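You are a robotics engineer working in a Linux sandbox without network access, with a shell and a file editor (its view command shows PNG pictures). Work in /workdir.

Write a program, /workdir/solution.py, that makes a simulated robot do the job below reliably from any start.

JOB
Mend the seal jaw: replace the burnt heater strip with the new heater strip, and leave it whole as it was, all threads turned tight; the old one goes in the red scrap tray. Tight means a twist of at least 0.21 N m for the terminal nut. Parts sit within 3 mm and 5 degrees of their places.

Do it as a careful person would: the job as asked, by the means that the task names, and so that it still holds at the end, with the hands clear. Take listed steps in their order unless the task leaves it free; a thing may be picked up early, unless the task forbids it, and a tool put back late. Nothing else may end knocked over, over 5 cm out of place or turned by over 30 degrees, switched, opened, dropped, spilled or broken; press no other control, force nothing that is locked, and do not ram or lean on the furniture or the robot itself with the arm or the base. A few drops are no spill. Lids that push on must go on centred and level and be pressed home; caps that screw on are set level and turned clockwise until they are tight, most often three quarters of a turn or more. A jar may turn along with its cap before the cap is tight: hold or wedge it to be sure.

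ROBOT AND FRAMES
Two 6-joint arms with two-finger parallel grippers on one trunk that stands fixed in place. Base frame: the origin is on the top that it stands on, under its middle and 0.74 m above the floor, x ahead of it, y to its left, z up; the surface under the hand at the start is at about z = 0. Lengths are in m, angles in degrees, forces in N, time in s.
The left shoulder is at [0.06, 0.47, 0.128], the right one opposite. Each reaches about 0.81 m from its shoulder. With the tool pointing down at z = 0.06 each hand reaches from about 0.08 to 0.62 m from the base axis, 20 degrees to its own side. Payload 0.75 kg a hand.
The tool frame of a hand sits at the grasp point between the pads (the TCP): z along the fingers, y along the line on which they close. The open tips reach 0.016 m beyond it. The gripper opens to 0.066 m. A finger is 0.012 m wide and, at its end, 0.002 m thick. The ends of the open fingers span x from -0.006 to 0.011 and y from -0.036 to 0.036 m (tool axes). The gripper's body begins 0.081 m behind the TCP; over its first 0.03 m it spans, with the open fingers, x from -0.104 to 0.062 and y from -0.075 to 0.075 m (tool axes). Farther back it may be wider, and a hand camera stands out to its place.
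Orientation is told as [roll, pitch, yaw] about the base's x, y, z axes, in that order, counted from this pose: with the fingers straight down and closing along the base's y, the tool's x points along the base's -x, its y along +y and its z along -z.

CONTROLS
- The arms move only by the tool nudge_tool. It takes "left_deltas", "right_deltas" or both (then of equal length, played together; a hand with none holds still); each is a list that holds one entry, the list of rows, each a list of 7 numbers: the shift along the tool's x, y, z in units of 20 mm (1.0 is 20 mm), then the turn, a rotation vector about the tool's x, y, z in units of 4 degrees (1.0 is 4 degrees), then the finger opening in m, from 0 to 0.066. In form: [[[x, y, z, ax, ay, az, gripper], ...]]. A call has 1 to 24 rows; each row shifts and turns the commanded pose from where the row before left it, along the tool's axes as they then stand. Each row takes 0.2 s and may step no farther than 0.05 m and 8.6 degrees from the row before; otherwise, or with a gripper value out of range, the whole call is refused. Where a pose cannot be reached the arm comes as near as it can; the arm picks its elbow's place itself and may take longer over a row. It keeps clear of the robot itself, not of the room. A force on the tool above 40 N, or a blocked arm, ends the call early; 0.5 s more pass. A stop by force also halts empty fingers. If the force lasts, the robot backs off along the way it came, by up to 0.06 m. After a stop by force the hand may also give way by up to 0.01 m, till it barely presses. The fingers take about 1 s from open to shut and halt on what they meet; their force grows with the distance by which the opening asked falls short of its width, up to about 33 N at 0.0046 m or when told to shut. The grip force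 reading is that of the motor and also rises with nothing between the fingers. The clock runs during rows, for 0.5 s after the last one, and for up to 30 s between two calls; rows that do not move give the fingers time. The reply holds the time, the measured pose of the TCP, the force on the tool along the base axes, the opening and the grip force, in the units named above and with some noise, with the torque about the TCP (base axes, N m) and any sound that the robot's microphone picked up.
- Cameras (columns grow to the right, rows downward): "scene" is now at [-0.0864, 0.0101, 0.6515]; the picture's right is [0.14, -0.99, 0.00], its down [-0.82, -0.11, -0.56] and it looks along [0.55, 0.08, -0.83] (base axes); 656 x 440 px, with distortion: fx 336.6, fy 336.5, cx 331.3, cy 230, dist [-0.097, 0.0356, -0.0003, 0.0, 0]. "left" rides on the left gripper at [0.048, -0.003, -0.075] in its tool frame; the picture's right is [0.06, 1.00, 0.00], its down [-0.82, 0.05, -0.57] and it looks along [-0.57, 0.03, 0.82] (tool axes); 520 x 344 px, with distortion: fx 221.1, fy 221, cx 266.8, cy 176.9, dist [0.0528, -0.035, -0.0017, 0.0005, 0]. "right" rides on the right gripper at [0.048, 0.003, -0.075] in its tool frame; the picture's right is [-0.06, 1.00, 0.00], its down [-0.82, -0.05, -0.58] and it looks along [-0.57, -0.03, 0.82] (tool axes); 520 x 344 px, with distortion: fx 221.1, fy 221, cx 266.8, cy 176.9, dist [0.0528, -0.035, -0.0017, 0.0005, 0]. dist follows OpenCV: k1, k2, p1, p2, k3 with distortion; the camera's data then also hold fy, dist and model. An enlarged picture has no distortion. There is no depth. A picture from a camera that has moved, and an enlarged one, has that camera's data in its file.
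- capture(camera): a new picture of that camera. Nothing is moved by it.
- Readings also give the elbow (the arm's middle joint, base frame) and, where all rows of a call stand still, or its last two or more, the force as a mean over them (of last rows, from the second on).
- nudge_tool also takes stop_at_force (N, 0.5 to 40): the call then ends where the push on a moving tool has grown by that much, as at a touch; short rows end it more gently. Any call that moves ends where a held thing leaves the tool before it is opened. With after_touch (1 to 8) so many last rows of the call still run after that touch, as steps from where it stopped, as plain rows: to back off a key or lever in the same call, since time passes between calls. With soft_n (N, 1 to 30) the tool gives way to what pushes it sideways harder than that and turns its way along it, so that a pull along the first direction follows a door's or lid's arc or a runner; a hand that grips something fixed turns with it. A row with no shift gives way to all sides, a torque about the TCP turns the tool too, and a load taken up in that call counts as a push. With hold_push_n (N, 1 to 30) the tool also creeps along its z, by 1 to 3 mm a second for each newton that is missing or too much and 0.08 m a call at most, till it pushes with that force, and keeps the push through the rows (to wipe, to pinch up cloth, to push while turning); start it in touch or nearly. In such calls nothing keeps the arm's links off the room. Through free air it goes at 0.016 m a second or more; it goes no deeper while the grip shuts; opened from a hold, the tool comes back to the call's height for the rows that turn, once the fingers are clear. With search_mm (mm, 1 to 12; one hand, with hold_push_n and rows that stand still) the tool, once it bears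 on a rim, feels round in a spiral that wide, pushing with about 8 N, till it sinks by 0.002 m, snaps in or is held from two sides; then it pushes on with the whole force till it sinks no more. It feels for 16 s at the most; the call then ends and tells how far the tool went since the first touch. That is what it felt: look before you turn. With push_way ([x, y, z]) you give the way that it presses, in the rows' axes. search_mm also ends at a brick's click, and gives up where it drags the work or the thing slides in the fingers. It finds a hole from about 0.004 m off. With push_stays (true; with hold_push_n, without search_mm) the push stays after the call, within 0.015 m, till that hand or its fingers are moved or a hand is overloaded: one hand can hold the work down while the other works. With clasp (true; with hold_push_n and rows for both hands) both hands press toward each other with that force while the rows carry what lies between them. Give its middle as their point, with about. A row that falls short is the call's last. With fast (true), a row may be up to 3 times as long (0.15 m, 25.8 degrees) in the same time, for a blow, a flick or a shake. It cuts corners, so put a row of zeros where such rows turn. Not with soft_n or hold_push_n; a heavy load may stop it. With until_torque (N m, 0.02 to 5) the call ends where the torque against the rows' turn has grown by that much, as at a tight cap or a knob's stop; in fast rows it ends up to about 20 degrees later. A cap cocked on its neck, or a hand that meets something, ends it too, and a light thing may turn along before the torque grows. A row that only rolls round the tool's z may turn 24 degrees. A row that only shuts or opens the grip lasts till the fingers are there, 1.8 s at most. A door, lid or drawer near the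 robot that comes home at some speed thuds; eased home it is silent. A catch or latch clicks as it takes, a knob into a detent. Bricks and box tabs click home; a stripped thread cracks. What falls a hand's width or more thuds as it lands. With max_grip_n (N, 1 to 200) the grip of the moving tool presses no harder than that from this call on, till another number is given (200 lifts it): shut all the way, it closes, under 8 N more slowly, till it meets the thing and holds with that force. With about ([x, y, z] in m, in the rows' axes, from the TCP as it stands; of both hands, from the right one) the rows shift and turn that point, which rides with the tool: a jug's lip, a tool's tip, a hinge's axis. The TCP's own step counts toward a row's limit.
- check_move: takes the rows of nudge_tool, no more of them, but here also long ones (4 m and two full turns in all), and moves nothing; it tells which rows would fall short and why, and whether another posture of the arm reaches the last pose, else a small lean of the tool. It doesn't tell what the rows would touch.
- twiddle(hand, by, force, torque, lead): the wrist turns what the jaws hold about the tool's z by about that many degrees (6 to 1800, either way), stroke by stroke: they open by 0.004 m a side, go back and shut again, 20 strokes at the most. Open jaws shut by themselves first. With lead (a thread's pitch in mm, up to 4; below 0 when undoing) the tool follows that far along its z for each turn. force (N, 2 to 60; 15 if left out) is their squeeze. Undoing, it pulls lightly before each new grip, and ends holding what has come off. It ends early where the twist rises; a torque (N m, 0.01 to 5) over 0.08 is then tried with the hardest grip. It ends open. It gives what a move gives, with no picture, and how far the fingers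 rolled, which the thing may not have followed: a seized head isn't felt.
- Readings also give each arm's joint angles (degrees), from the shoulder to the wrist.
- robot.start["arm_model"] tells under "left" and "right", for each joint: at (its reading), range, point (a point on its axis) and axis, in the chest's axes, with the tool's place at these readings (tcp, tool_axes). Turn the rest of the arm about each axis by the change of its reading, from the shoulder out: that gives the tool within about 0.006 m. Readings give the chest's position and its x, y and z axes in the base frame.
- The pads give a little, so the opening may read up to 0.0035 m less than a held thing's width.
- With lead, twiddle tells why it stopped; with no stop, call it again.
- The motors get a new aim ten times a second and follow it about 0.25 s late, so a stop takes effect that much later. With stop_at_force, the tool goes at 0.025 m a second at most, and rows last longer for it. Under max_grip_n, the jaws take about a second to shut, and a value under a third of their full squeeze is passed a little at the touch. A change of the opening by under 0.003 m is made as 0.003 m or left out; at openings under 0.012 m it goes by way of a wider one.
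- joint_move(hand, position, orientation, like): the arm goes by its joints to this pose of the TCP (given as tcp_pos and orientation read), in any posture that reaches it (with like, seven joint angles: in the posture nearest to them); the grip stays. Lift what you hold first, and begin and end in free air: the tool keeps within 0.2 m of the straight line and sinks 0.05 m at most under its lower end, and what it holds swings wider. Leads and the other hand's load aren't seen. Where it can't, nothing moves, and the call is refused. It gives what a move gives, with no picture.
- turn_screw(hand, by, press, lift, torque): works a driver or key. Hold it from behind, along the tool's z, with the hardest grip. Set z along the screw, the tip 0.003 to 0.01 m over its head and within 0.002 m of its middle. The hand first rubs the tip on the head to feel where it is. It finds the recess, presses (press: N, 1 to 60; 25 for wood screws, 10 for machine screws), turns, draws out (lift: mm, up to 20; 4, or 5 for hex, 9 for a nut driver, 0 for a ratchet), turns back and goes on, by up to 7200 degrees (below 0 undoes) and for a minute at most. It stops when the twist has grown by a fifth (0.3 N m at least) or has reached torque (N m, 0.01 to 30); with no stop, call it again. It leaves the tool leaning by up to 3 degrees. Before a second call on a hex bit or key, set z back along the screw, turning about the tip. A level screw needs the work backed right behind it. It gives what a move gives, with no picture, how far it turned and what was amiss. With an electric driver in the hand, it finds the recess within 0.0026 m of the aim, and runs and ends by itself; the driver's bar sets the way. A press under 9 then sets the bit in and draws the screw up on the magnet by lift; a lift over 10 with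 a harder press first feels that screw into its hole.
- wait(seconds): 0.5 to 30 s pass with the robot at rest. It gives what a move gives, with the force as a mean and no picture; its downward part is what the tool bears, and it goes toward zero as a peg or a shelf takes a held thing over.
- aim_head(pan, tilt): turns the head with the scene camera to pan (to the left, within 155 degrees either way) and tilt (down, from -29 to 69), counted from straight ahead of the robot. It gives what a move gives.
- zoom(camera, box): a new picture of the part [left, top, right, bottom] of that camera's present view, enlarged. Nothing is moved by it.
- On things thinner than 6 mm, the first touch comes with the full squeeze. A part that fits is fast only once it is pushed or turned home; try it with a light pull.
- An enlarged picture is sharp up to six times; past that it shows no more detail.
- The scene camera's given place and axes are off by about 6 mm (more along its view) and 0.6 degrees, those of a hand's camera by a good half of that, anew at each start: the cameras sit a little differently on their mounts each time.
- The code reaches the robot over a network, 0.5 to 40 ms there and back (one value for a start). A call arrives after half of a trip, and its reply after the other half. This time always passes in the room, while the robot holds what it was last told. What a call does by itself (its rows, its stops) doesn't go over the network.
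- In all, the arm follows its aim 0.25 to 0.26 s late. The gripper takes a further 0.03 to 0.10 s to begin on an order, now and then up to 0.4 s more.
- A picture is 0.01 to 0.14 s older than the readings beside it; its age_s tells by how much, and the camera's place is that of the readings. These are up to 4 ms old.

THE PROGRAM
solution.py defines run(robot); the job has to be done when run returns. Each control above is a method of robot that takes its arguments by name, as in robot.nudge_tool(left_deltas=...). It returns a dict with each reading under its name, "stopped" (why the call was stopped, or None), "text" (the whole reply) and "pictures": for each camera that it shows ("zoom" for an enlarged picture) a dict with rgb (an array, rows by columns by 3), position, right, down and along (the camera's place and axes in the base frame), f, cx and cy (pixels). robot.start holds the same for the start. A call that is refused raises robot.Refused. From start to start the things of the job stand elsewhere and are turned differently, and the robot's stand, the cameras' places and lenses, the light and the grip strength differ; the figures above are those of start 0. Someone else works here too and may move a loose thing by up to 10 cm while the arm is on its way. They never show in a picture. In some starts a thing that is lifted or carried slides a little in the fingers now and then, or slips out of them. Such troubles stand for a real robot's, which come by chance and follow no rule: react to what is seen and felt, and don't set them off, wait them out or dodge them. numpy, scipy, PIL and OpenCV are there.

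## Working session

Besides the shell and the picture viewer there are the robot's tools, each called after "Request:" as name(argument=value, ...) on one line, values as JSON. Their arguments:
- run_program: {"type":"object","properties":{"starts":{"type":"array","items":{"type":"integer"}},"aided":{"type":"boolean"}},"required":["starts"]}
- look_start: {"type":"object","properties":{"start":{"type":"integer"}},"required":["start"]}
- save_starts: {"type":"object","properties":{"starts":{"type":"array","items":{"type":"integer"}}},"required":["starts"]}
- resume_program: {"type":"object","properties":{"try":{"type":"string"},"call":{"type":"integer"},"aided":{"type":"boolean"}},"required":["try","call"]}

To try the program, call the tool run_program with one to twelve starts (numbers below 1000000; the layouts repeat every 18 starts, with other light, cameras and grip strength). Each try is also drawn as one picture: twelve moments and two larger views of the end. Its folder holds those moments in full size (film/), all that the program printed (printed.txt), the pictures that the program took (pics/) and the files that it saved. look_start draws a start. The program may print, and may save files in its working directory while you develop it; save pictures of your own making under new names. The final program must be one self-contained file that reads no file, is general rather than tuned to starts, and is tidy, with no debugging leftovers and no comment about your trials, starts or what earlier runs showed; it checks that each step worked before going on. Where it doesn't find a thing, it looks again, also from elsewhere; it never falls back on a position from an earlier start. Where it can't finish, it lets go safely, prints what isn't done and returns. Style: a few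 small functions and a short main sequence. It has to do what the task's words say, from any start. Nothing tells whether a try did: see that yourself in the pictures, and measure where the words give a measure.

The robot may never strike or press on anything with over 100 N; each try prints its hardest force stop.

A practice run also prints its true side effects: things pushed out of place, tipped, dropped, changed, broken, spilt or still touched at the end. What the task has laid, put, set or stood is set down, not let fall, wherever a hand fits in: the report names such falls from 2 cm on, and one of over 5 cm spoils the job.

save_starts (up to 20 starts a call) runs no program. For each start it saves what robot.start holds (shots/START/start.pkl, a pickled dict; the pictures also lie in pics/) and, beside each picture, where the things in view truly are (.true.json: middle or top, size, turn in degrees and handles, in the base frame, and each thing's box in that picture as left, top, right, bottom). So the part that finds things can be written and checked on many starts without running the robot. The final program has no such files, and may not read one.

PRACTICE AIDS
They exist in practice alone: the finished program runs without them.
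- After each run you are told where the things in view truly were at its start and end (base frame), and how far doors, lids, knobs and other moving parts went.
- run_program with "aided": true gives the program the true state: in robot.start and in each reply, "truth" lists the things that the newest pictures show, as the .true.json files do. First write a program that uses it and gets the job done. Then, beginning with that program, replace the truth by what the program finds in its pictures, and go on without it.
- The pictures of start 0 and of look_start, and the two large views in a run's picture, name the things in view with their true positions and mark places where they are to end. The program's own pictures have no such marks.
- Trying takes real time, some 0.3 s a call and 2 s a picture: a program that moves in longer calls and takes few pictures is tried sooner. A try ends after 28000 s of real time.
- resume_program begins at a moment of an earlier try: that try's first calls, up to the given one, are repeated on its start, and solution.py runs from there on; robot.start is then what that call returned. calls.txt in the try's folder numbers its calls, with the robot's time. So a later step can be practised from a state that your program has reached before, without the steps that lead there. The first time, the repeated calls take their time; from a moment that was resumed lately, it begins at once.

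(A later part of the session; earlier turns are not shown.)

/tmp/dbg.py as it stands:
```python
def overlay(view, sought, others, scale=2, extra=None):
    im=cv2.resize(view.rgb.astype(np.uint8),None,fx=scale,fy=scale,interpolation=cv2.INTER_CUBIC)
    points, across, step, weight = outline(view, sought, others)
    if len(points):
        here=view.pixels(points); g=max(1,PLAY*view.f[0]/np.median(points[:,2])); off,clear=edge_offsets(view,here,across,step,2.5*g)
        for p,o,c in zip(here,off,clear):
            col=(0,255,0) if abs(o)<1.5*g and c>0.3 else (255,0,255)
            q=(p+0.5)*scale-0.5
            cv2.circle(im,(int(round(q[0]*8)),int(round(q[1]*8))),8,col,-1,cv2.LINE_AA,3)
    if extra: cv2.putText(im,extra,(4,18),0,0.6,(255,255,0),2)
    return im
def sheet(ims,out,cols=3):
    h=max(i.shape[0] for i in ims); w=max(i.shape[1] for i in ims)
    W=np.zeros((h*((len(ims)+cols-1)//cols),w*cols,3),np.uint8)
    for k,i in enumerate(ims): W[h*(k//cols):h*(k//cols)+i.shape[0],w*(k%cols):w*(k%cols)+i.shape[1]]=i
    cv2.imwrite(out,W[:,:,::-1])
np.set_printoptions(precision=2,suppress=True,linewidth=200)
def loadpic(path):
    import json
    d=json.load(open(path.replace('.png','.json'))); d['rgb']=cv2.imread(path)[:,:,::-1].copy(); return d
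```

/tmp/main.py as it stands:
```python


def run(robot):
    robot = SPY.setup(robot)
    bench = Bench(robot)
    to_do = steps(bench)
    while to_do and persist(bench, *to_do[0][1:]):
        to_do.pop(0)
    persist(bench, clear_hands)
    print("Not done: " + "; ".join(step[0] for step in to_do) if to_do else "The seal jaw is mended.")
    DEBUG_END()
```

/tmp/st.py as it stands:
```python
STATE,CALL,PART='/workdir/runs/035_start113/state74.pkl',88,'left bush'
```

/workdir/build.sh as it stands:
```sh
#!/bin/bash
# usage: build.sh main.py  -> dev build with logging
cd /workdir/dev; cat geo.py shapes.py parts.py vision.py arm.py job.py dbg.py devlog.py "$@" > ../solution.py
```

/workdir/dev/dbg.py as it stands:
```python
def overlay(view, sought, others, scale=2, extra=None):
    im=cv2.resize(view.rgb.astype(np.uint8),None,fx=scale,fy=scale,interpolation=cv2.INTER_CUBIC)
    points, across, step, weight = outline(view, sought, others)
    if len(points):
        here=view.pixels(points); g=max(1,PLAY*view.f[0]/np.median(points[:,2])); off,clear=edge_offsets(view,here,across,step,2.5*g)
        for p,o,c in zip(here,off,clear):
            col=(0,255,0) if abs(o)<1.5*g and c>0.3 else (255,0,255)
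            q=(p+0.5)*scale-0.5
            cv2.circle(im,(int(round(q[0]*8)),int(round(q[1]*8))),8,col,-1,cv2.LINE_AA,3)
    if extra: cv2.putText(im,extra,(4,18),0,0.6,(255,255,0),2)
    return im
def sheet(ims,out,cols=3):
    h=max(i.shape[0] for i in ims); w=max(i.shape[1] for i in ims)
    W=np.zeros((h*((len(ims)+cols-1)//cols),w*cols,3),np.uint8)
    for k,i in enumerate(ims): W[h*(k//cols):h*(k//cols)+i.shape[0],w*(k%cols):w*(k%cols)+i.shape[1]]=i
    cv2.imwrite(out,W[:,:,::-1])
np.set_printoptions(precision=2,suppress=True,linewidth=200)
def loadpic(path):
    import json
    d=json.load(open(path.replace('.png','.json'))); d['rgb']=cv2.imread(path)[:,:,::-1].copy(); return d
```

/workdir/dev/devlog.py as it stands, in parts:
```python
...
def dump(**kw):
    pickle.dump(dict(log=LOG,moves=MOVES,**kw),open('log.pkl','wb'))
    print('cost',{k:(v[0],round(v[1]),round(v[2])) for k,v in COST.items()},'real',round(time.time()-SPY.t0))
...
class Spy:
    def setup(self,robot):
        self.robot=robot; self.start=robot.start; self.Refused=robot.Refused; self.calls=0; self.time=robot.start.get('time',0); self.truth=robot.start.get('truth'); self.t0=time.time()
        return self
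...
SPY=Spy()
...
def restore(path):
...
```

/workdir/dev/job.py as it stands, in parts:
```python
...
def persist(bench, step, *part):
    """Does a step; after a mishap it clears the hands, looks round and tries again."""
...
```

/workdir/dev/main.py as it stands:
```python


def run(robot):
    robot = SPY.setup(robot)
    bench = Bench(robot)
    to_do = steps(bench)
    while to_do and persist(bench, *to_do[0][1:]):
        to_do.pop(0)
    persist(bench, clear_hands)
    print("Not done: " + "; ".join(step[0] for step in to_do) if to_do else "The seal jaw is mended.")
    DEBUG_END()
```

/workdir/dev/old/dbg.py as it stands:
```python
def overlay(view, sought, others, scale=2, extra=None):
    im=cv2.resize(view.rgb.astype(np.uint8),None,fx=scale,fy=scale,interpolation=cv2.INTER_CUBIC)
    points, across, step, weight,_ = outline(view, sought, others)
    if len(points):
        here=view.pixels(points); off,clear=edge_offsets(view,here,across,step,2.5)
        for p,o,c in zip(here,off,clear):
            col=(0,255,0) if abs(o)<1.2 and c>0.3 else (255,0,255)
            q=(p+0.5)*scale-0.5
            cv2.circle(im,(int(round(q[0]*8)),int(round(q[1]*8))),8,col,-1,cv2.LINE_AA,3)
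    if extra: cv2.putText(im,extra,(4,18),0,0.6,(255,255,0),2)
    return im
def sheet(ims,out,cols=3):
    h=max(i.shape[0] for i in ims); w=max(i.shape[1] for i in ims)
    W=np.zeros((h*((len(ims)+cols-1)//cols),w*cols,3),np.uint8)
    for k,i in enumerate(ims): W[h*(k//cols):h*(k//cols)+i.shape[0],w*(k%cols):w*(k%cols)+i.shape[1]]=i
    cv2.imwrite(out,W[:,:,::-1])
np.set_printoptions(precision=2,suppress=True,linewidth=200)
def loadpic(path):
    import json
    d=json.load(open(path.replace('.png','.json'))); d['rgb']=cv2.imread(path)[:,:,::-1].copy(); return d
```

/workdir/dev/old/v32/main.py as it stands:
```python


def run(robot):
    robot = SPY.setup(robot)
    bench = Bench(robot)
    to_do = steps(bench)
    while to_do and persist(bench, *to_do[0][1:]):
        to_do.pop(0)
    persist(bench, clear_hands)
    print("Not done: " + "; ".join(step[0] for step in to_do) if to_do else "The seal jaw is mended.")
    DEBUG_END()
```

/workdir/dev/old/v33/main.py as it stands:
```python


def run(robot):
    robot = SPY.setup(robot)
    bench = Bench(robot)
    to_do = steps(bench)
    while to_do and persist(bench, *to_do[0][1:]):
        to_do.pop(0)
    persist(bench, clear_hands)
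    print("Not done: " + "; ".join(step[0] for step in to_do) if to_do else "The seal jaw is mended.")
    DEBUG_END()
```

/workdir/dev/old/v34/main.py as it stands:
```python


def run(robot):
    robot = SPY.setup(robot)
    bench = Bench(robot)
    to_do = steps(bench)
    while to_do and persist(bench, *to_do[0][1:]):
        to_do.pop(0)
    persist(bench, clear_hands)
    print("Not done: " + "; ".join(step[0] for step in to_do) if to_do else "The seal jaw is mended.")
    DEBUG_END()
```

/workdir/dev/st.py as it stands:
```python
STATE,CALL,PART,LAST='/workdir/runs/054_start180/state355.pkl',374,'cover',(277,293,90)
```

Request:
resume_program(try="054_start180", call=374, aided=true)

```text
start 180: the program ran to its end; ended at 626 s after 130 calls; force stops 0; side effects: none; picture: runs/055_start180/film.png
truly, at the start (base frame, m): new heater strip middle [0.148, -0.249, 0.005], turned -117.0 degrees; seal cover middle [0.15, 0.05, 0.047], turned -90.0 degrees; clamp frame middle [0.15, 0.05, 0.05], turned -90.0 degrees; terminal nut middle [0.15, 0.15, 0.073], turned -90.0 degrees; terminal nut middle [0.15, -0.05, 0.073], turned -90.0 degrees; red scrap tray top [0.26, 0.33, 0.004], turned -90.0 degrees; leaflet middle [0.446, -0.069, 0.133], turned -83.0 degrees; red scrap tray middle [0.26, 0.33, 0.015], turned -90.0 degrees
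truly, at the end (base frame, m): new heater strip middle [0.15, 0.051, 0.041], turned -90.0 degrees; seal cover middle [0.151, 0.049, 0.047], turned -90.0 degrees; ceramic bush middle [0.148, 0.261, 0.006], turned -90.0 degrees; terminal nut middle [0.245, 0.129, 0.008], turned -117.0 degrees; terminal nut middle [0.448, 0.423, 0.008], turned -101.0 degrees; burnt heater strip middle [0.256, 0.327, 0.009], turned -92.0 degrees; red scrap tray top [0.255, 0.33, 0.004], turned -92.0 degrees; leaflet middle [0.448, -0.07, 0.133], turned -83.0 degrees; red scrap tray middle [0.255, 0.33, 0.015], turned -92.0 degrees
True
spot cover 0.2 (array([313.49, 342.29,   0.01]), np.float64(-2.1362366338047463), np.float64(1.0))
spot cover 0.16 (array([305.75, 471.72,  -0.03]), np.float64(-0.962762201071138), np.float64(1.0))
spot cover 0 None
spot cover 1.0 (array([332.13, 290.6 ,   0.75]), np.float64(-2.633830113848121), np.float64(0.9999999999999999))
hand over cover left [ 0. 60. 28.] [ -0.  -0. -90.] 3.4715794783338634
shut cover 19.0 [-60.22  -0.    28.63] [ 0.   -0.18  0.09]
lift [ 0.36  0.28 -0.19 -0.   -0.09 -0.14] 19.0
down cover [250.   0.   0.] -0.0 [-0.11 -1.07  0.51 -0.26 -0.08  0.11] 19.0 [-3.1, 6.2, 0.0]
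fetch cover left [ -3.14  -3.14 -89.96]
shut cover 19.0 [ 1.16  0.   27.67] [-0.2  -0.08  0.07]
lift [ 0.77 -0.14  3.2  -0.41 -0.17 -0.1 ] 19.0
held [ 0.92 -0.03 28.19] [ -3.18   3.19 -89.92]
above [ 0.13 -0.16  0.77  0.01 -0.04  0.15]
   feel [ 0.34  0.17 -1.23  0.   -0.08  0.14]
   feel [-0.22 -0.44 -0.06 -0.1   0.03  0.1 ]
seated [-0.32 -1.23 -0.08  0.01 -0.    0.09]
fetch cover left [ -3.14  -3.14 -89.96]
shut cover 19.0 [ 1.06  0.   29.13] [0.  0.  0.1]
lift [-0.45  0.04  0.74 -0.08  0.02  0.14] 19.0
held [ 1.15  0.03 28.97] [ -3.13   3.12 -90.11]
above [ 0.3   0.32 -0.21  0.15  0.03  0.13]
   feel [ 0.62 -0.22 -1.84  0.14  0.08  0.12]
   feel [ 0.74 -0.85 -1.02  0.04 -0.01  0.09]
seated [ 0.55 -1.07 -0.06  0.01 -0.    0.11]
== 504 t=626.4 put_on cover [('seal cover', [0.151, 0.049, 0.047], -90.0, 0)]

cost {'joint_move': (2, 1, 1), 'nudge_tool': (42, 125, 102), 'aim_head': (3, 5, 24), 'capture': (22, 22, 0), 'zoom': (61, 71, 0)} real 276
```

```bash
cd /workdir; cat > dev/e32.py <<'E'
def run(robot):
    robot=SPY.setup(robot); bench=restore(STATE); T=bench.T
    try:
        for p in PARTS: print(persist(bench,put_on,T[p]))
    finally:
        print("".join(l[:150].rstrip('\n')+'\n' for l in open("notes.txt") if l.startswith(("twist","TROU","!!","==","stroke 1","stroke 2","stroke 3")) and not (l.startswith("stroke") and len(l.split()[1])>2))); dump()
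E
echo "STATE,PARTS='/workdir/runs/054_start198/state450.pkl',['right nut','left nut']" > dev/st.py; ./build.sh st.py e32.py; grep "^== 450" runs/054_start198/notes.txt | cut -c1-60
```

```text
== 450 t=614.5 put_on left bush [('ceramic bush', [0.15, 0.1
```

Request:
resume_program(try="054_start198", call=450, aided=true)

```text
start 198: the program ran to its end; ended at 922 s after 153 calls; force stops 0; side effects: none; picture: runs/056_start198/film.png
truly, at the start (base frame, m): new heater strip middle [0.148, -0.249, 0.005], turned -117.0 degrees; seal cover middle [0.15, 0.05, 0.047], turned -90.0 degrees; clamp frame middle [0.15, 0.05, 0.05], turned -90.0 degrees; terminal nut middle [0.15, 0.15, 0.073], turned -90.0 degrees; terminal nut middle [0.15, -0.05, 0.073], turned -90.0 degrees; red scrap tray top [0.26, 0.33, 0.004], turned -90.0 degrees; leaflet middle [0.446, -0.069, 0.133], turned -83.0 degrees; red scrap tray middle [0.26, 0.33, 0.015], turned -90.0 degrees
truly, at the end (base frame, m): seal cover middle [0.15, 0.048, 0.047], turned -90.0 degrees; clamp frame middle [0.151, 0.049, 0.05], turned -90.0 degrees; ceramic bush middle [0.15, 0.15, 0.06], turned -90.0 degrees; terminal nut middle [0.15, 0.15, 0.073], turned 35.0 degrees; terminal nut middle [0.15, -0.05, 0.073], turned 11.0 degrees; burnt heater strip middle [0.261, 0.33, 0.009], turned -90.0 degrees; red scrap tray top [0.259, 0.33, 0.004], turned -90.0 degrees; red scrap tray middle [0.259, 0.33, 0.015], turned -90.0 degrees; leaflet middle [0.446, -0.069, 0.133], turned -83.0 degrees
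right nut: 0.39 N m
True
left nut: 0.41 N m
True
!! 472 ['time: 656.9', "right joints allow a turn about the tool's z of: [190.0, -150.0]", 'the right tool went since the first touch: [-0.0019, -0.00
stroke 34 28.1 [ 0.27 -1.24 18.35] 0.09
twist 0.03 0.06 -11.623174354328183 29.3
twist 0.03 0.11 -7.517899685749311 29.3
twist 0.03 0.06 -3.6325210010747395 29.3
twist 0.03 0.1 0.4467369202086854 29.3
twist 0.03 0.13 4.48314079650438 29.3
twist 0.03 0.1 8.300969996501616 29.3
twist 0.03 0.09 12.302319650894693 29.3
twist 0.03 0.12 16.085496721235902 29.3
twist 0.03 0.16 19.83348639054001 29.3
twist 0.03 0.16 23.79583008138075 29.3
twist 0.03 0.18 27.60668975578813 29.3
twist 0.03 0.28 31.398011555278142 29.3
twist 0.03 0.27 35.22838939871571 29.3
twist 0.03 0.23 39.255974526848256 28.9
twist 0.03 0.15 44.16051825346072 28.1
twist 0.03 0.16 47.4688474280154 28.1
twist 0.03 0.31 51.070762727542274 27.7
twist 0.03 0.31 54.66945708351914 27.7
twist 0.03 0.38 58.34863754530927 27.7
twist 0.03 0.42 62.10390888059666 27.7
== 530 t=774.6 put_on right nut [('terminal nut', [0.246, 0.132, 0.008], -107.0, 0), ('terminal nut', [0.15, -0.05, 0.073], 11.0, 0)]
stroke 23 28.9 [ 0.25  0.6  19.65] 0.1
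twist 0.03 0.05 140.5517717570441 28.1
twist 0.03 0.04 136.7748258744003 28.1
twist 0.03 0.05 132.73430171348974 28.1
twist 0.03 0.02 128.42470961495255 28.1
twist 0.03 0.1 124.8104801709483 28.1
twist 0.03 0.06 120.68299537170685 28.1
twist 0.03 0.04 116.39039503594672 28.1
twist 0.03 0.16 112.60821831664987 28.1
twist 0.03 0.11 108.61930298173701 28.1
twist 0.03 0.11 104.93149528899767 28.1
twist 0.03 0.19 100.9990947720897 27.7
twist 0.03 0.19 97.05645904918954 27.7
twist 0.03 0.18 93.21344235718743 27.7
twist 0.03 0.21 89.34099402134486 27.7
twist 0.03 0.22 85.85273455617667 27.7
twist 0.03 0.27 82.14944307074985 27.7
twist 0.03 0.31 78.11655646257114 27.7
twist 0.03 0.34 74.7926155590523 27.7
twist 0.03 0.44 70.73961662737783 27.7
== 603 t=922.0 put_on left nut [('terminal nut', [0.15, 0.15, 0.073], 35.0, 0), ('terminal nut', [0.15, -0.05, 0.073], 11.0, 0)]

cost {'nudge_tool': (136, 429, 307), 'capture': (8, 9, 0), 'zoom': (8, 5, 0), 'joint_move': (1, 1, 1)} real 449
```

```bash
cd /workdir; ./build.sh main.py; cp dev/{geo,shapes,parts,vision,arm,job,main}.py dev/old/v34/
```

```text
(no output)
```

Request:
run_program(starts=[246,247,248,249,250,251,252,253,254,255,256,257], aided=true)

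```text
start 246: the program ran to its end; ended at 894 s after 612 calls; force stops 5, the hardest at 49 N; side effects: none; picture: runs/057_start246/film.png
truly, at the start (base frame, m): new heater strip middle [0.347, -0.301, 0.005], turned -135.0 degrees; seal cover middle [0.2, 0.05, 0.047], turned -90.0 degrees; clamp frame middle [0.2, 0.05, 0.05], turned -90.0 degrees; terminal nut middle [0.2, 0.15, 0.073], turned -90.0 degrees; terminal nut middle [0.2, -0.05, 0.073], turned -90.0 degrees; red scrap tray top [0.31, 0.33, 0.004], turned -90.0 degrees; red scrap tray middle [0.31, 0.33, 0.015], turned -90.0 degrees; leaflet middle [0.556, 0.068, 0.133], turned -91.0 degrees
truly, at the end (base frame, m): new heater strip middle [0.2, 0.049, 0.041], turned -90.0 degrees; seal cover middle [0.2, 0.05, 0.047], turned -90.0 degrees; clamp frame middle [0.2, 0.051, 0.05], turned -90.0 degrees; ceramic bush middle [0.2, 0.15, 0.06], turned 25.0 degrees; ceramic bush middle [0.2, -0.051, 0.06], turned -91.0 degrees; terminal nut middle [0.2, -0.05, 0.073], turned -129.0 degrees; terminal nut middle [0.2, 0.15, 0.078], turned -30.0 degrees; burnt heater strip middle [0.31, 0.334, 0.009], turned -90.0 degrees; red scrap tray top [0.31, 0.33, 0.004], turned -90.0 degrees; red scrap tray middle [0.31, 0.33, 0.015], turned -90.0 degrees; leaflet middle [0.556, 0.068, 0.133], turned -91.0 degrees
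Mishap: the right nut is not in the fingers.
right nut: 0.43 N m
Mishap: the left nut is not where it was.
Mishap: the hand cannot turn round the left nut.
Mishap: the right arm was stopped on its way.
Mishap: the right arm was stopped on its way.
Mishap: the right arm was stopped on its way.
Mishap: the right arm was stopped on its way.
Mishap: the right arm was stopped on its way.
Not done: put on the left nut; check that the burnt strip is still in the tray
cost {'joint_move': (10, 19, 10), 'nudge_tool': (365, 1288, 871), 'capture': (91, 146, 0), 'zoom': (141, 202, 0), 'aim_head': (4, 6, 12), 'wait': (1, 2, 2)} real 1809

start 247: the program ran to its end; ended at 1055 s after 762 calls; force stops 0; side effects: none; picture: runs/057_start247/film.png
truly, at the start (base frame, m): new heater strip middle [0.204, -0.191, 0.005], turned -114.0 degrees; seal cover middle [0.3, -0.1, 0.047], turned -90.0 degrees; clamp frame middle [0.3, -0.1, 0.05], turned -90.0 degrees; ceramic bush middle [0.3, -0.2, 0.06], turned -90.0 degrees; terminal nut middle [0.3, 0.0, 0.073], turned -90.0 degrees; terminal nut middle [0.3, -0.2, 0.073], turned -90.0 degrees; red scrap tray top [0.41, 0.18, 0.004], turned -90.0 degrees; red scrap tray middle [0.41, 0.18, 0.015], turned -90.0 degrees; leaflet middle [0.572, -0.205, 0.133], turned -83.0 degrees
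truly, at the end (base frame, m): seal cover middle [0.3, -0.099, 0.047], turned -90.0 degrees; clamp frame middle [0.3, -0.099, 0.05], turned -90.0 degrees; ceramic bush middle [0.3, 0.001, 0.06], turned -90.0 degrees; ceramic bush middle [0.3, -0.201, 0.06], turned -90.0 degrees; terminal nut middle [0.3, 0.0, 0.073], turned -19.0 degrees; terminal nut middle [0.3, -0.2, 0.073], turned 18.0 degrees; burnt heater strip middle [0.405, 0.181, 0.009], turned -90.0 degrees; red scrap tray top [0.405, 0.18, 0.004], turned -90.0 degrees; red scrap tray middle [0.405, 0.18, 0.015], turned -90.0 degrees; leaflet middle [0.572, -0.205, 0.133], turned -83.0 degrees
right nut: 0.38 N m
Mishap: the left nut is not where it was.
left nut: 0.44 N m
The seal jaw is mended.
cost {'joint_move': (2, 2, 2), 'nudge_tool': (442, 1436, 1000), 'capture': (106, 163, 0), 'zoom': (206, 297, 0), 'aim_head': (6, 9, 53)} real 2117

start 248: the program ran to its end; ended at 960 s after 685 calls; force stops 0; side effects: none; picture: runs/057_start248/film.png
truly, at the start (base frame, m): new heater strip middle [0.183, -0.285, 0.005], turned -3.0 degrees; seal cover middle [0.2, 0.0, 0.047], turned -90.0 degrees; clamp frame middle [0.2, 0.0, 0.05], turned -90.0 degrees; terminal nut middle [0.2, 0.1, 0.073], turned -90.0 degrees; terminal nut middle [0.2, -0.1, 0.073], turned -90.0 degrees; red scrap tray top [0.31, 0.28, 0.004], turned -90.0 degrees; leaflet middle [0.541, 0.066, 0.133], turned -85.0 degrees; red scrap tray middle [0.31, 0.28, 0.015], turned -90.0 degrees
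truly, at the end (base frame, m): new heater strip middle [0.2, 0.0, 0.041], turned 90.0 degrees; seal cover middle [0.199, -0.001, 0.047], turned -90.0 degrees; clamp frame middle [0.2, 0.0, 0.05], turned -90.0 degrees; ceramic bush middle [0.2, 0.101, 0.06], turned -90.0 degrees; ceramic bush middle [0.2, -0.1, 0.06], turned -91.0 degrees; terminal nut middle [0.2, 0.1, 0.073], turned 0.0 degrees; terminal nut middle [0.2, -0.1, 0.073], turned 15.0 degrees; burnt heater strip middle [0.312, 0.281, 0.009], turned -89.0 degrees; red scrap tray top [0.31, 0.28, 0.004], turned -90.0 degrees; red scrap tray middle [0.31, 0.28, 0.015], turned -90.0 degrees; leaflet middle [0.541, 0.066, 0.133], turned -85.0 degrees
right nut: 0.37 N m
left nut: 0.50 N m
The seal jaw is mended.
cost {'joint_move': (2, 2, 2), 'nudge_tool': (423, 1415, 949), 'capture': (98, 146, 0), 'zoom': (159, 199, 0), 'aim_head': (3, 4, 9)} real 1916

start 249: the program ran to its end; ended at 1166 s after 847 calls; force stops 0; side effects: none; picture: runs/057_start249/film.png
truly, at the start (base frame, m): new heater strip middle [0.315, -0.289, 0.005], turned 125.0 degrees; seal cover middle [0.3, -0.05, 0.047], turned -90.0 degrees; clamp frame middle [0.3, -0.05, 0.05], turned -90.0 degrees; ceramic bush middle [0.3, -0.15, 0.06], turned -90.0 degrees; terminal nut middle [0.3, 0.05, 0.073], turned -90.0 degrees; terminal nut middle [0.3, -0.15, 0.073], turned -90.0 degrees; red scrap tray top [0.41, 0.23, 0.004], turned -90.0 degrees; red scrap tray middle [0.41, 0.23, 0.015], turned -90.0 degrees; leaflet middle [0.618, 0.029, 0.133], turned -88.0 degrees
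truly, at the end (base frame, m): seal cover middle [0.3, -0.05, 0.047], turned -90.0 degrees; clamp frame middle [0.3, -0.05, 0.05], turned -90.0 degrees; ceramic bush middle [0.3, 0.05, 0.06], turned -90.0 degrees; ceramic bush middle [0.3, -0.15, 0.06], turned -91.0 degrees; terminal nut middle [0.3, 0.05, 0.073], turned 35.0 degrees; terminal nut middle [0.3, -0.15, 0.073], turned 15.0 degrees; burnt heater strip middle [0.409, 0.236, 0.009], turned -90.0 degrees; red scrap tray top [0.41, 0.23, 0.004], turned -90.0 degrees; red scrap tray middle [0.41, 0.23, 0.015], turned -90.0 degrees
Mishap: the frame does not go down on its seat.
Mishap: the frame is not in the fingers.
Mishap: the frame is not in the fingers.
right nut: 0.39 N m
left nut: 0.42 N m
The seal jaw is mended.
cost {'joint_move': (7, 11, 6), 'nudge_tool': (464, 1599, 1142), 'capture': (134, 186, 0), 'zoom': (234, 277, 0), 'aim_head': (6, 8, 14), 'wait': (2, 2, 3)} real 2269

start 250: the program ran to its end; ended at 972 s after 708 calls; force stops 0; side effects: none; picture: runs/057_start250/film.png
truly, at the start (base frame, m): new heater strip middle [0.301, -0.313, 0.005], turned -173.0 degrees; seal cover middle [0.25, -0.1, 0.047], turned -90.0 degrees; clamp frame middle [0.25, -0.1, 0.05], turned -90.0 degrees; terminal nut middle [0.25, 0.0, 0.073], turned -90.0 degrees; terminal nut middle [0.25, -0.2, 0.073], turned -90.0 degrees; red scrap tray top [0.36, 0.18, 0.004], turned -90.0 degrees; leaflet middle [0.582, -0.151, 0.133], turned -87.0 degrees; red scrap tray middle [0.36, 0.18, 0.015], turned -90.0 degrees
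truly, at the end (base frame, m): seal cover middle [0.25, -0.1, 0.047], turned -90.0 degrees; clamp frame middle [0.249, -0.101, 0.05], turned -90.0 degrees; ceramic bush middle [0.25, 0.001, 0.06], turned -90.0 degrees; ceramic bush middle [0.25, -0.201, 0.06], turned -91.0 degrees; terminal nut middle [0.25, 0.0, 0.073], turned 33.0 degrees; terminal nut middle [0.25, -0.2, 0.073], turned 13.0 degrees; burnt heater strip middle [0.363, 0.182, 0.009], turned -91.0 degrees; red scrap tray top [0.365, 0.179, 0.004], turned -90.0 degrees; red scrap tray middle [0.365, 0.179, 0.015], turned -90.0 degrees; leaflet middle [0.582, -0.151, 0.133], turned -87.0 degrees
Mishap: the burnt strip is not in the fingers.
right nut: 0.40 N m
left nut: 0.41 N m
The seal jaw is mended.
cost {'joint_move': (3, 3, 3), 'nudge_tool': (425, 1460, 957), 'capture': (102, 152, 0), 'zoom': (173, 235, 0), 'aim_head': (4, 7, 11), 'wait': (1, 2, 2)} real 2011

start 251: the program ran to its end; ended at 920 s after 627 calls; force stops 0; side effects: none; picture: runs/057_start251/film.png
truly, at the start (base frame, m): new heater strip middle [0.384, -0.33, 0.005], turned -93.0 degrees; seal cover middle [0.25, -0.1, 0.047], turned -90.0 degrees; clamp frame middle [0.25, -0.1, 0.05], turned -90.0 degrees; ceramic bush middle [0.25, 0.0, 0.06], turned -90.0 degrees; terminal nut middle [0.25, 0.0, 0.073], turned -90.0 degrees; terminal nut middle [0.25, -0.2, 0.073], turned -90.0 degrees; red scrap tray top [0.36, 0.18, 0.004], turned -90.0 degrees; leaflet middle [0.552, -0.074, 0.133], turned -93.0 degrees; red scrap tray middle [0.36, 0.18, 0.015], turned -90.0 degrees
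truly, at the end (base frame, m): new heater strip middle [0.25, -0.101, 0.041], turned -90.0 degrees; seal cover middle [0.25, -0.1, 0.047], turned -90.0 degrees; clamp frame middle [0.251, -0.099, 0.05], turned -90.0 degrees; ceramic bush middle [0.25, 0.0, 0.06], turned -90.0 degrees; ceramic bush middle [0.25, -0.2, 0.06], turned -90.0 degrees; terminal nut middle [0.25, 0.0, 0.073], turned 52.0 degrees; terminal nut middle [0.25, -0.2, 0.073], turned 11.0 degrees; burnt heater strip middle [0.359, 0.183, 0.009], turned -90.0 degrees; red scrap tray top [0.36, 0.18, 0.004], turned -90.0 degrees; red scrap tray middle [0.36, 0.18, 0.015], turned -90.0 degrees; leaflet middle [0.552, -0.074, 0.133], turned -93.0 degrees
right nut: 0.42 N m
left nut: 0.37 N m
The seal jaw is mended.
cost {'joint_move': (3, 4, 3), 'nudge_tool': (403, 1395, 908), 'capture': (85, 135, 0), 'zoom': (133, 169, 0), 'aim_head': (3, 5, 9)} real 1846

start 252: the program ran to its end; ended at 914 s after 614 calls; force stops 0; side effects: none; picture: runs/057_start252/film.png
truly, at the start (base frame, m): new heater strip middle [0.148, -0.249, 0.005], turned -117.0 degrees; seal cover middle [0.15, 0.05, 0.047], turned -90.0 degrees; clamp frame middle [0.15, 0.05, 0.05], turned -90.0 degrees; terminal nut middle [0.15, 0.15, 0.073], turned -90.0 degrees; terminal nut middle [0.15, -0.05, 0.073], turned -90.0 degrees; red scrap tray top [0.26, 0.33, 0.004], turned -90.0 degrees; leaflet middle [0.446, -0.069, 0.133], turned -83.0 degrees; red scrap tray middle [0.26, 0.33, 0.015], turned -90.0 degrees
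truly, at the end (base frame, m): seal cover middle [0.15, 0.05, 0.047], turned -90.0 degrees; clamp frame middle [0.15, 0.049, 0.05], turned -90.0 degrees; ceramic bush middle [0.15, 0.15, 0.06], turned -90.0 degrees; terminal nut middle [0.15, 0.15, 0.073], turned 35.0 degrees; terminal nut middle [0.15, -0.05, 0.073], turned 12.0 degrees; burnt heater strip middle [0.258, 0.334, 0.009], turned -90.0 degrees; red scrap tray top [0.258, 0.33, 0.004], turned -90.0 degrees; red scrap tray middle [0.258, 0.33, 0.015], turned -90.0 degrees; leaflet middle [0.446, -0.069, 0.133], turned -83.0 degrees
right nut: 0.39 N m
left nut: 0.44 N m
The seal jaw is mended.
cost {'joint_move': (2, 2, 2), 'nudge_tool': (382, 1439, 902), 'capture': (88, 138, 0), 'zoom': (139, 176, 0), 'aim_head': (3, 6, 10)} real 1892

start 253: the program ran to its end; ended at 930 s after 652 calls; force stops 0; side effects: none; picture: runs/057_start253/film.png
truly, at the start (base frame, m): new heater strip middle [0.222, -0.28, 0.005], turned 163.0 degrees; seal cover middle [0.2, -0.1, 0.047], turned -90.0 degrees; clamp frame middle [0.2, -0.1, 0.05], turned -90.0 degrees; terminal nut middle [0.2, 0.0, 0.073], turned -90.0 degrees; terminal nut middle [0.2, -0.2, 0.073], turned -90.0 degrees; red scrap tray top [0.31, 0.18, 0.004], turned -90.0 degrees; red scrap tray middle [0.31, 0.18, 0.015], turned -90.0 degrees; leaflet middle [0.532, -0.115, 0.133], turned -86.0 degrees
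truly, at the end (base frame, m): seal cover middle [0.2, -0.099, 0.047], turned -90.0 degrees; clamp frame middle [0.2, -0.1, 0.05], turned -90.0 degrees; ceramic bush middle [0.2, 0.0, 0.06], turned -90.0 degrees; ceramic bush middle [0.2, -0.201, 0.06], turned -91.0 degrees; terminal nut middle [0.2, 0.0, 0.073], turned 36.0 degrees; terminal nut middle [0.2, -0.2, 0.073], turned 15.0 degrees; burnt heater strip middle [0.312, 0.185, 0.009], turned -90.0 degrees; red scrap tray top [0.31, 0.18, 0.004], turned -90.0 degrees; red scrap tray middle [0.31, 0.18, 0.015], turned -90.0 degrees; leaflet middle [0.532, -0.115, 0.133], turned -86.0 degrees
Mishap: the burnt strip is not in the fingers.
right nut: 0.37 N m
left nut: 0.42 N m
The seal jaw is mended.
cost {'joint_move': (3, 3, 3), 'nudge_tool': (375, 1296, 876), 'capture': (95, 151, 0), 'zoom': (172, 261, 0), 'aim_head': (6, 9, 45), 'wait': (1, 2, 2)} real 1904

start 254: the program ran to its end; ended at 897 s after 605 calls; force stops 0; side effects: none; picture: runs/057_start254/film.png
truly, at the start (base frame, m): new heater strip middle [0.164, -0.077, 0.005], turned -39.0 degrees; seal cover middle [0.3, 0.05, 0.047], turned -90.0 degrees; clamp frame middle [0.3, 0.05, 0.05], turned -90.0 degrees; ceramic bush middle [0.3, 0.15, 0.06], turned -90.0 degrees; ceramic bush middle [0.3, -0.05, 0.06], turned -90.0 degrees; terminal nut middle [0.3, 0.15, 0.073], turned -90.0 degrees; terminal nut middle [0.3, -0.05, 0.073], turned -90.0 degrees; red scrap tray top [0.41, 0.33, 0.004], turned -90.0 degrees; red scrap tray middle [0.41, 0.33, 0.015], turned -90.0 degrees; leaflet middle [0.636, -0.008, 0.133], turned -98.0 degrees
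truly, at the end (base frame, m): new heater strip middle [0.299, 0.049, 0.041], turned -90.0 degrees; seal cover middle [0.3, 0.05, 0.047], turned -90.0 degrees; clamp frame middle [0.3, 0.05, 0.05], turned -90.0 degrees; ceramic bush middle [0.3, 0.15, 0.06], turned -91.0 degrees; ceramic bush middle [0.3, -0.051, 0.06], turned -91.0 degrees; terminal nut middle [0.3, 0.15, 0.073], turned 33.0 degrees; terminal nut middle [0.3, -0.05, 0.073], turned 15.0 degrees; burnt heater strip middle [0.412, 0.327, 0.009], turned -90.0 degrees; red scrap tray top [0.41, 0.33, 0.004], turned -90.0 degrees; red scrap tray middle [0.41, 0.33, 0.015], turned -90.0 degrees
Mishap: the cover is not where it was.
right nut: 0.40 N m
left nut: 0.48 N m
The seal jaw is mended.
cost {'joint_move': (2, 2, 2), 'nudge_tool': (372, 1397, 883), 'capture': (86, 135, 0), 'zoom': (141, 206, 0), 'aim_head': (4, 8, 11)} real 1884

start 255: the program ran to its end; ended at 692 s after 412 calls; force stops 0; side effects: none; picture: runs/057_start255/film.png
truly, at the start (base frame, m): new heater strip middle [0.213, -0.291, 0.005], turned 44.0 degrees; seal cover middle [0.2, -0.1, 0.047], turned -90.0 degrees; clamp frame middle [0.2, -0.1, 0.05], turned -90.0 degrees; terminal nut middle [0.2, 0.0, 0.073], turned -90.0 degrees; terminal nut middle [0.2, -0.2, 0.073], turned -90.0 degrees; red scrap tray top [0.31, 0.18, 0.004], turned -90.0 degrees; red scrap tray middle [0.31, 0.18, 0.015], turned -90.0 degrees; leaflet middle [0.522, -0.058, 0.133], turned -87.0 degrees
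truly, at the end (base frame, m): new heater strip middle [0.213, -0.291, 0.005], turned 44.0 degrees; seal cover middle [0.201, -0.1, 0.047], turned -90.0 degrees; clamp frame middle [0.189, -0.099, 0.067], turned -90.0 degrees; ceramic bush middle [0.198, 0.253, 0.006], turned -89.0 degrees; ceramic bush middle [0.292, -0.167, 0.006], turned -90.0 degrees; terminal nut middle [0.426, 0.218, 0.008], turned -105.0 degrees; terminal nut middle [0.386, -0.309, 0.008], turned 37.0 degrees; burnt heater strip middle [0.2, -0.1, 0.041], turned -90.0 degrees; red scrap tray top [0.31, 0.18, 0.004], turned -90.0 degrees; red scrap tray middle [0.31, 0.18, 0.015], turned -90.0 degrees; leaflet middle [0.522, -0.058, 0.133], turned -87.0 degrees
Mishap: the frame is not in the fingers.
Mishap: the frame is lost.
Mishap: the frame is lost.
Mishap: the frame is lost.
Mishap: the frame is lost.
Mishap: the frame is lost.
Mishap: the frame is lost.
Not done: take off the frame; take off the cover; put the burnt strip in the scrap tray; put on the new strip; put on the cover; put on the frame; put on the right bush; put on the left bush; put on the right nut; put on the left nut; check that the burnt strip is still in the tray
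cost {'joint_move': (3, 3, 2), 'nudge_tool': (147, 606, 503), 'capture': (59, 90, 0), 'zoom': (182, 489, 0), 'aim_head': (20, 43, 185), 'wait': (1, 1, 2)} real 1606

start 256: the program ran to its end; ended at 849 s after 590 calls; force stops 0; side effects: none; picture: runs/057_start256/film.png
truly, at the start (base frame, m): new heater strip middle [0.311, -0.311, 0.005], turned -165.0 degrees; seal cover middle [0.25, -0.05, 0.047], turned -90.0 degrees; clamp frame middle [0.25, -0.05, 0.05], turned -90.0 degrees; ceramic bush middle [0.25, 0.05, 0.06], turned -90.0 degrees; ceramic bush middle [0.25, -0.15, 0.06], turned -90.0 degrees; terminal nut middle [0.25, 0.05, 0.073], turned -90.0 degrees; terminal nut middle [0.25, -0.15, 0.073], turned -90.0 degrees; red scrap tray top [0.36, 0.23, 0.004], turned -90.0 degrees; red scrap tray middle [0.36, 0.23, 0.015], turned -90.0 degrees; leaflet middle [0.58, -0.176, 0.133], turned -93.0 degrees
truly, at the end (base frame, m): seal cover middle [0.251, -0.05, 0.047], turned -90.0 degrees; clamp frame middle [0.251, -0.05, 0.05], turned -90.0 degrees; ceramic bush middle [0.25, 0.05, 0.06], turned -90.0 degrees; ceramic bush middle [0.25, -0.149, 0.06], turned -91.0 degrees; terminal nut middle [0.25, 0.05, 0.073], turned 32.0 degrees; terminal nut middle [0.25, -0.15, 0.073], turned 17.0 degrees; burnt heater strip middle [0.36, 0.231, 0.009], turned -90.0 degrees; red scrap tray top [0.36, 0.23, 0.004], turned -90.0 degrees; red scrap tray middle [0.36, 0.23, 0.015], turned -90.0 degrees; leaflet middle [0.58, -0.176, 0.133], turned -93.0 degrees
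right nut: 0.38 N m
left nut: 0.43 N m
The seal jaw is mended.
cost {'joint_move': (2, 2, 2), 'nudge_tool': (367, 1367, 836), 'capture': (85, 130, 0), 'zoom': (133, 171, 0), 'aim_head': (3, 5, 10)} real 1791

start 257: the program ran to its end; ended at 960 s after 677 calls; force stops 0; side effects: none; picture: runs/057_start257/film.png
truly, at the start (base frame, m): new heater strip middle [0.207, -0.283, 0.005], turned -167.0 degrees; seal cover middle [0.25, 0.05, 0.047], turned -90.0 degrees; clamp frame middle [0.25, 0.05, 0.05], turned -90.0 degrees; terminal nut middle [0.25, 0.15, 0.073], turned -90.0 degrees; terminal nut middle [0.25, -0.05, 0.073], turned -90.0 degrees; red scrap tray top [0.36, 0.33, 0.004], turned -90.0 degrees; red scrap tray middle [0.36, 0.33, 0.015], turned -90.0 degrees; leaflet middle [0.583, -0.009, 0.133], turned -91.0 degrees
truly, at the end (base frame, m): new heater strip middle [0.25, 0.05, 0.041], turned -90.0 degrees; seal cover middle [0.25, 0.049, 0.047], turned -90.0 degrees; clamp frame middle [0.25, 0.05, 0.05], turned -90.0 degrees; ceramic bush middle [0.25, 0.15, 0.06], turned -90.0 degrees; ceramic bush middle [0.25, -0.05, 0.06], turned -91.0 degrees; terminal nut middle [0.25, 0.15, 0.073], turned 44.0 degrees; terminal nut middle [0.25, -0.05, 0.073], turned 13.0 degrees; burnt heater strip middle [0.359, 0.335, 0.009], turned -90.0 degrees; red scrap tray top [0.36, 0.33, 0.004], turned -90.0 degrees; red scrap tray middle [0.36, 0.33, 0.015], turned -90.0 degrees
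right nut: 0.42 N m
Mishap: the left nut is not where it was.
left nut: 0.32 N m
The seal jaw is mended.
cost {'joint_move': (2, 2, 2), 'nudge_tool': (416, 1396, 948), 'capture': (97, 150, 0), 'zoom': (158, 212, 0), 'aim_head': (4, 5, 10)} real 1927
```

```bash
cd /workdir; grep -v "^  \[" runs/057_start246/notes.txt | awk '/== .* put_on left bush/{f=1} f' | grep -vE "^(stroke [0-9]{3,}|twist)" | cut -c1-250 | head -70
```

```text
== 452 t=605.7 put_on left bush [('ceramic bush', [0.2, 0.151, 0.06], -90.0, 0), ('ceramic bush', [0.2, -0.051, 0.06], -90.0, 0)]
hand over right nut left [ 0.  0. 18.] [ -0.  -0. -90.] -8.320461429393072
shut right nut 28.8 [ 0.08  0.   18.21] [ 0.01 -0.07  0.08]
lift [ 0.27  0.46  0.07  0.21  0.22 -0.34] 28.8
down right nut [295.   5.   0.] -0.0 [-0.09 -0.68 -1.82 -0.25 -0.13 -0.01] 28.8 [-6.4, 12.7, -0.3]
fetch right nut right [ 0. -0. 90.]
shut right nut 28.8 [-0.47  0.   18.95] [ 0.6   0.9  -0.04]
lift [-0.12  0.86  3.22  0.33 -0.14  0.11] 28.8
held [-0.25 -0.1  19.08] [ 0.05  0.05 90.  ]
   feel [-0.04  0.27 -0.23 -0.18 -0.03  0.16]
pull [ 0.42 -1.1   2.18 -0.44  0.08 -0.21]
back [ 0.39 -0.99  2.    0.   -0.01 -0.21]
stroke 22 29.2 [ 0.24 -1.29 21.29] 0.07
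== 547 t=776.4 put_on right nut [('terminal nut', [0.2, -0.05, 0.073], -129.0, 0), ('terminal nut', [0.296, -0.133, 0.008], -165.0, 0)]
fetch left nut left [ -0.  -0. -90.]
TROUBLE 551 the left nut is not where it was
spot left nut 1.0 (array([ 293.22, -132.45,   -0.48]), np.float64(0.0008667055618485911), np.float64(0.9999999999999999))
fetch left nut right [ 15.69 -15.69  89.  ]
shut left nut 27.7 [ 1.85 -0.   19.86] [-1.56  0.88  0.19]
lift [ 2.35  0.36  0.47 -0.08 -0.13 -0.39] 27.7
held [ 2.65 -0.12 19.5 ] [15.65 15.65 89.01]
   straight [-0.18 -0.88  1.53 -0.11  0.03  0.06]
   feel [-0.17 -0.89  1.54 -0.2   0.12 -0.01]
!! 579 ['time: 830.0', "right hand out of reach, approached as far as the arm can: row 1 (row 1: the arm would meet the robot's body; short by 0.0 m and 0.0 degrees)", "right joints allow a turn about the tool's z of: [190.0, -160.0]", 'the right too
   search [-0.28 -0.96  0.95  2.41 -0.38 -0.54]
pull free [-1.48  0.69  9.78  0.09  0.02  0.15]
   feel [-0.11 -0.46  0.69  0.2   0.01 -0.23]
pull [ 0.06 -0.02  0.05 -0.26 -0.19 -0.06]
back [ 0.1   0.11 -0.1   0.05 -0.17  0.13]
!! 598 ['time: 872.0', "right joints allow a turn about the tool's z of: [140.0, 0.0]", 'stops so far: 2', 'stopped in row 10 (right hand): the arm was blocked (hand on something outside); the commanded pose is now the measured one']
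TROUBLE 599 the hand cannot turn round the left nut
!! 602 ['time: 877.0', "right joints allow a turn about the tool's z of: [140.0, -210.0]", 'stops so far: 3, the hardest at 47 N', 'stopped in row 4 (right hand): the force on the tool passed its limit at 47 N (the readings are from after the stop); 
TROUBLE 603 the right arm was stopped on its way
!! 604 ['time: 879.7', "right joints allow a turn about the tool's z of: [130.0, -210.0]", 'stops so far: 4, the hardest at 48 N', 'stopped in row 4 (right hand): the force on the tool passed its limit at 48 N (the readings are from after the stop); 
TROUBLE 605 the right arm was stopped on its way
!! 606 ['time: 881.9', "right joints allow a turn about the tool's z of: [130.0, -210.0]", 'stops so far: 5, the hardest at 48 N', 'stopped in row 4 (right hand): the force on the tool passed its limit at 48 N (the readings are from after the stop); 
TROUBLE 607 the right arm was stopped on its way
!! 608 ['time: 884.7', "right joints allow a turn about the tool's z of: [130.0, -210.0]", 'stops so far: 6, the hardest at 49 N', 'stopped in row 4 (right hand): the force on the tool passed its limit at 49 N (the readings are from after the stop); 
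TROUBLE 609 the right arm was stopped on its way
!! 610 ['time: 887.5', "right joints allow a turn about the tool's z of: [130.0, -210.0]", 'stops so far: 7, the hardest at 49 N', 'stopped in row 4 (right hand): the force on the tool passed its limit at 40 N (the readings are from after the stop); 
TROUBLE 611 the right arm was stopped on its way
== 612 t=893.8 clear_hands  []
```

View /workdir/runs/057_start246/film.png

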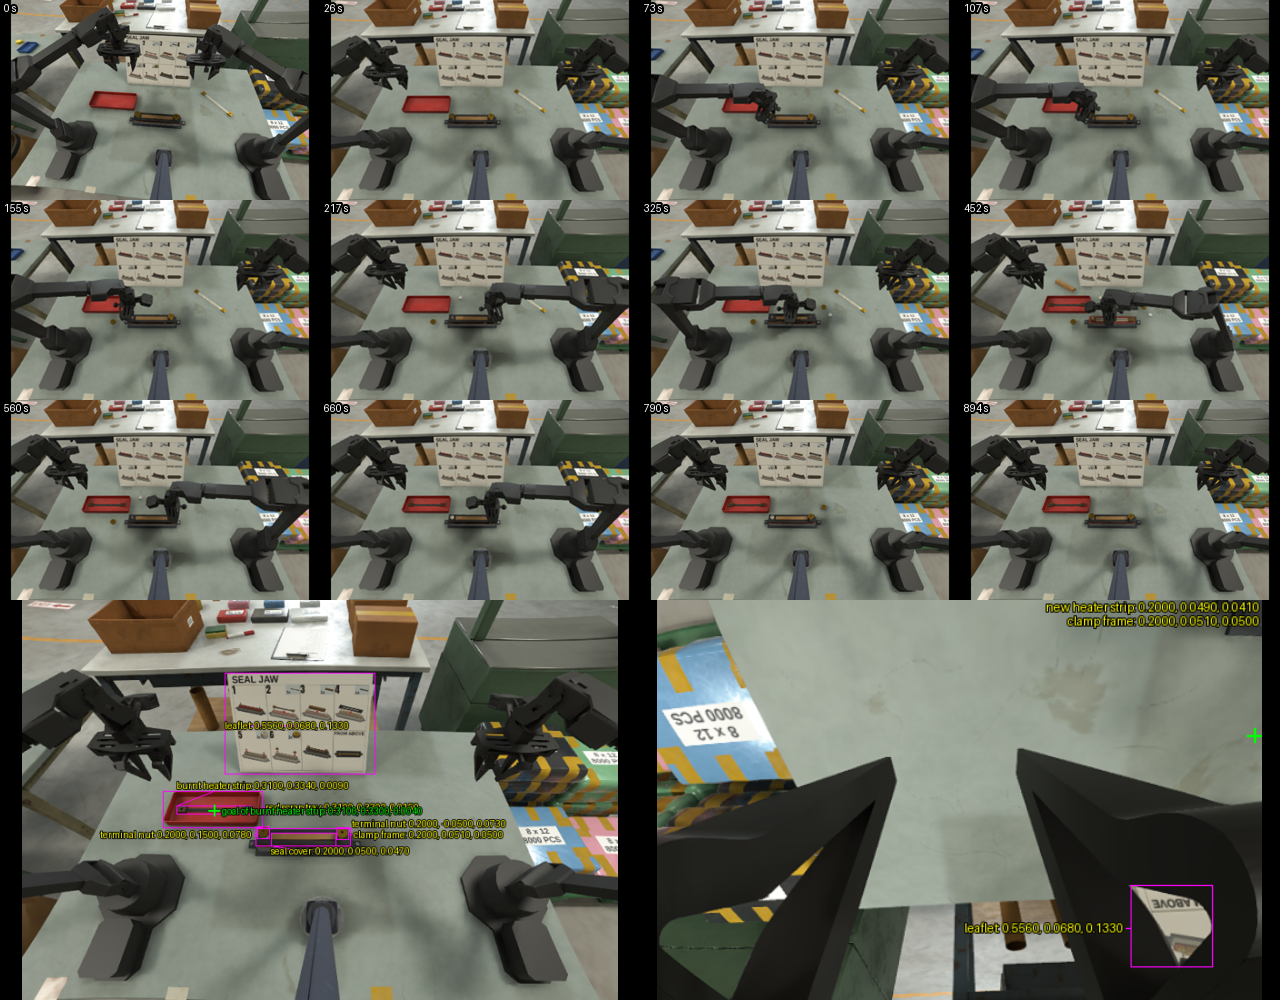

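```bash
cd /workdir; grep -v "^  \[" runs/057_start246/notes.txt | awk '/== .* put_on left bush/{exit} 1' | grep -E "^(==|TROUBLE|DROP|SLIP|!!|spot|found|hand over|raked|toppled|fetch|down|pull)" | cut -c1-230 | head -60
```

```text
== 10 t=10.1 prepare  []
spot scrap tray 0.92 (array([307.6 , 330.5 ,   2.97]), np.float64(-0.1816249290493632), np.float64(0.9999999999999999))
spot new strip 0.98 (array([ 343.79, -301.36,   -0.33]), np.float64(-44.70198229563594), np.float64(1.0))
== 17 t=19.6 survey  []
== 17 t=19.6 lay_ready new strip [('new heater strip', [0.347, -0.301, 0.005], -135.0, 0)]
fetch left nut left [ -0.  -0. -90.]
pull [0.31 1.55 3.15 0.69 0.2  0.16]
pull free [ 0.25 -0.43 12.81 -0.21 -0.08  0.31]
down left nut [195. 270.   0.] -0.0 [-0.38 -1.62 -1.28 -0.15  0.03 -0.15] 28.8 [2.8, -2.0, 3.7]
== 68 t=141.3 take_off left nut [('terminal nut', [0.198, 0.27, 0.008], -104.0, 0), ('terminal nut', [0.2, -0.05, 0.073], -90.0, 0)]
fetch left bush left [ -0.  -0. -90.]
down left bush [360. 135.   0.] -0.0 [-0.56  0.41 -0.81  0.03 -0.07 -0.23] 16.2 [1.7, -1.6, 2.8]
== 87 t=163.9 take_off left bush [('ceramic bush', [0.362, 0.131, 0.006], -90.0, 0)]
fetch right nut right [ 0. -0. 90.]
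pull [ 0.01 -1.2   2.06 -0.4   0.22  0.19]
pull free [-0.34 -2.36 11.19  0.09 -0.1   0.26]
!! 130 ['time: 267.6', "right joints allow a turn about the tool's z of: [200.0, -140.0]", 'stopped in row 5 (right hand): the held thing left the tool; the commanded pose is now the measured one']
SLIP right nut from [197.23 -48.18  72.39] at [ 237.35 -158.66   91.83] now [('terminal nut', [0.198, 0.27, 0.008], -104.0, 0), ('terminal nut', [0.296, -0.133, 0.008], -165.0, 0)]
TROUBLE 135 the right nut is not in the fingers
spot right nut 1.0 (array([194.12, 270.68,   3.72]), np.float64(-0.15378532288503619), np.float64(1.0))
== 144 t=276.4 take_off right nut [('terminal nut', [0.198, 0.27, 0.008], -104.0, 0), ('terminal nut', [0.296, -0.133, 0.008], -165.0, 0)]
fetch right bush right [ 0. -0. 90.]
down right bush [ 240. -165.    0.] -0.0 [ 0.33  0.32 -1.29 -0.03  0.07  0.25] 16.2 [-0.2, -0.8, 4.8]
== 163 t=302.5 take_off right bush [('ceramic bush', [0.362, 0.131, 0.006], -90.0, 0), ('ceramic bush', [0.244, -0.167, 0.006], -90.0, 0)]
fetch frame left [ -0.  -0. -90.]
down frame [300.  25.   0.] -0.0 [-0.16  0.16 -1.65  0.07 -0.03 -0.08] 43.2 [-1.5, 2.6, 2.8]
== 206 t=343.2 take_off frame [('clamp frame', [0.302, 0.023, 0.004], -90.0, 0)]
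fetch cover left [ -0.  -0. -90.]
down cover [460. 390.   0.] -29.999999999999996 [ 0.21  1.43 -1.37  0.08 -0.04  0.13] 19.099999999999998 [6.7, -0.8, 4.5]
== 231 t=370.3 take_off cover [('seal cover', [0.465, 0.384, 0.011], -120.0, 0)]
fetch burnt strip left [ -0.  -0. -90.]
down burnt strip [302.73 336.9    4.  ] -0.21855002167267656 [-0.11  0.69  0.99 -0.07  0.08 -0.22] 13.299999999999999 [-0.5, -0.7, -1.8]
== 283 t=414.1 scrap burnt strip [('new heater strip', [0.347, -0.301, 0.005], -135.0, 0), ('burnt heater strip', [0.31, 0.334, 0.009], -90.0, 0)]
fetch new strip right [ 0. -0. 90.]
== 323 t=455.9 put_on new strip [('new heater strip', [0.199, 0.049, 0.041], -90.0, 0), ('burnt heater strip', [0.31, 0.334, 0.009], -90.0, 0)]
fetch cover left [ -0.  -0. -90.]
== 362 t=499.5 put_on cover [('seal cover', [0.2, 0.05, 0.047], -90.0, 0)]
fetch frame left [ -0.  -0. -90.]
== 398 t=532.1 put_on frame [('clamp frame', [0.2, 0.051, 0.05], -90.0, 0)]
fetch right bush right [ 0. -0. 90.]
== 425 t=568.5 put_on right bush [('ceramic bush', [0.362, 0.131, 0.006], -90.0, 0), ('ceramic bush', [0.2, -0.051, 0.06], -90.0, 0)]
fetch left bush left [ -0.  -0. -90.]
```

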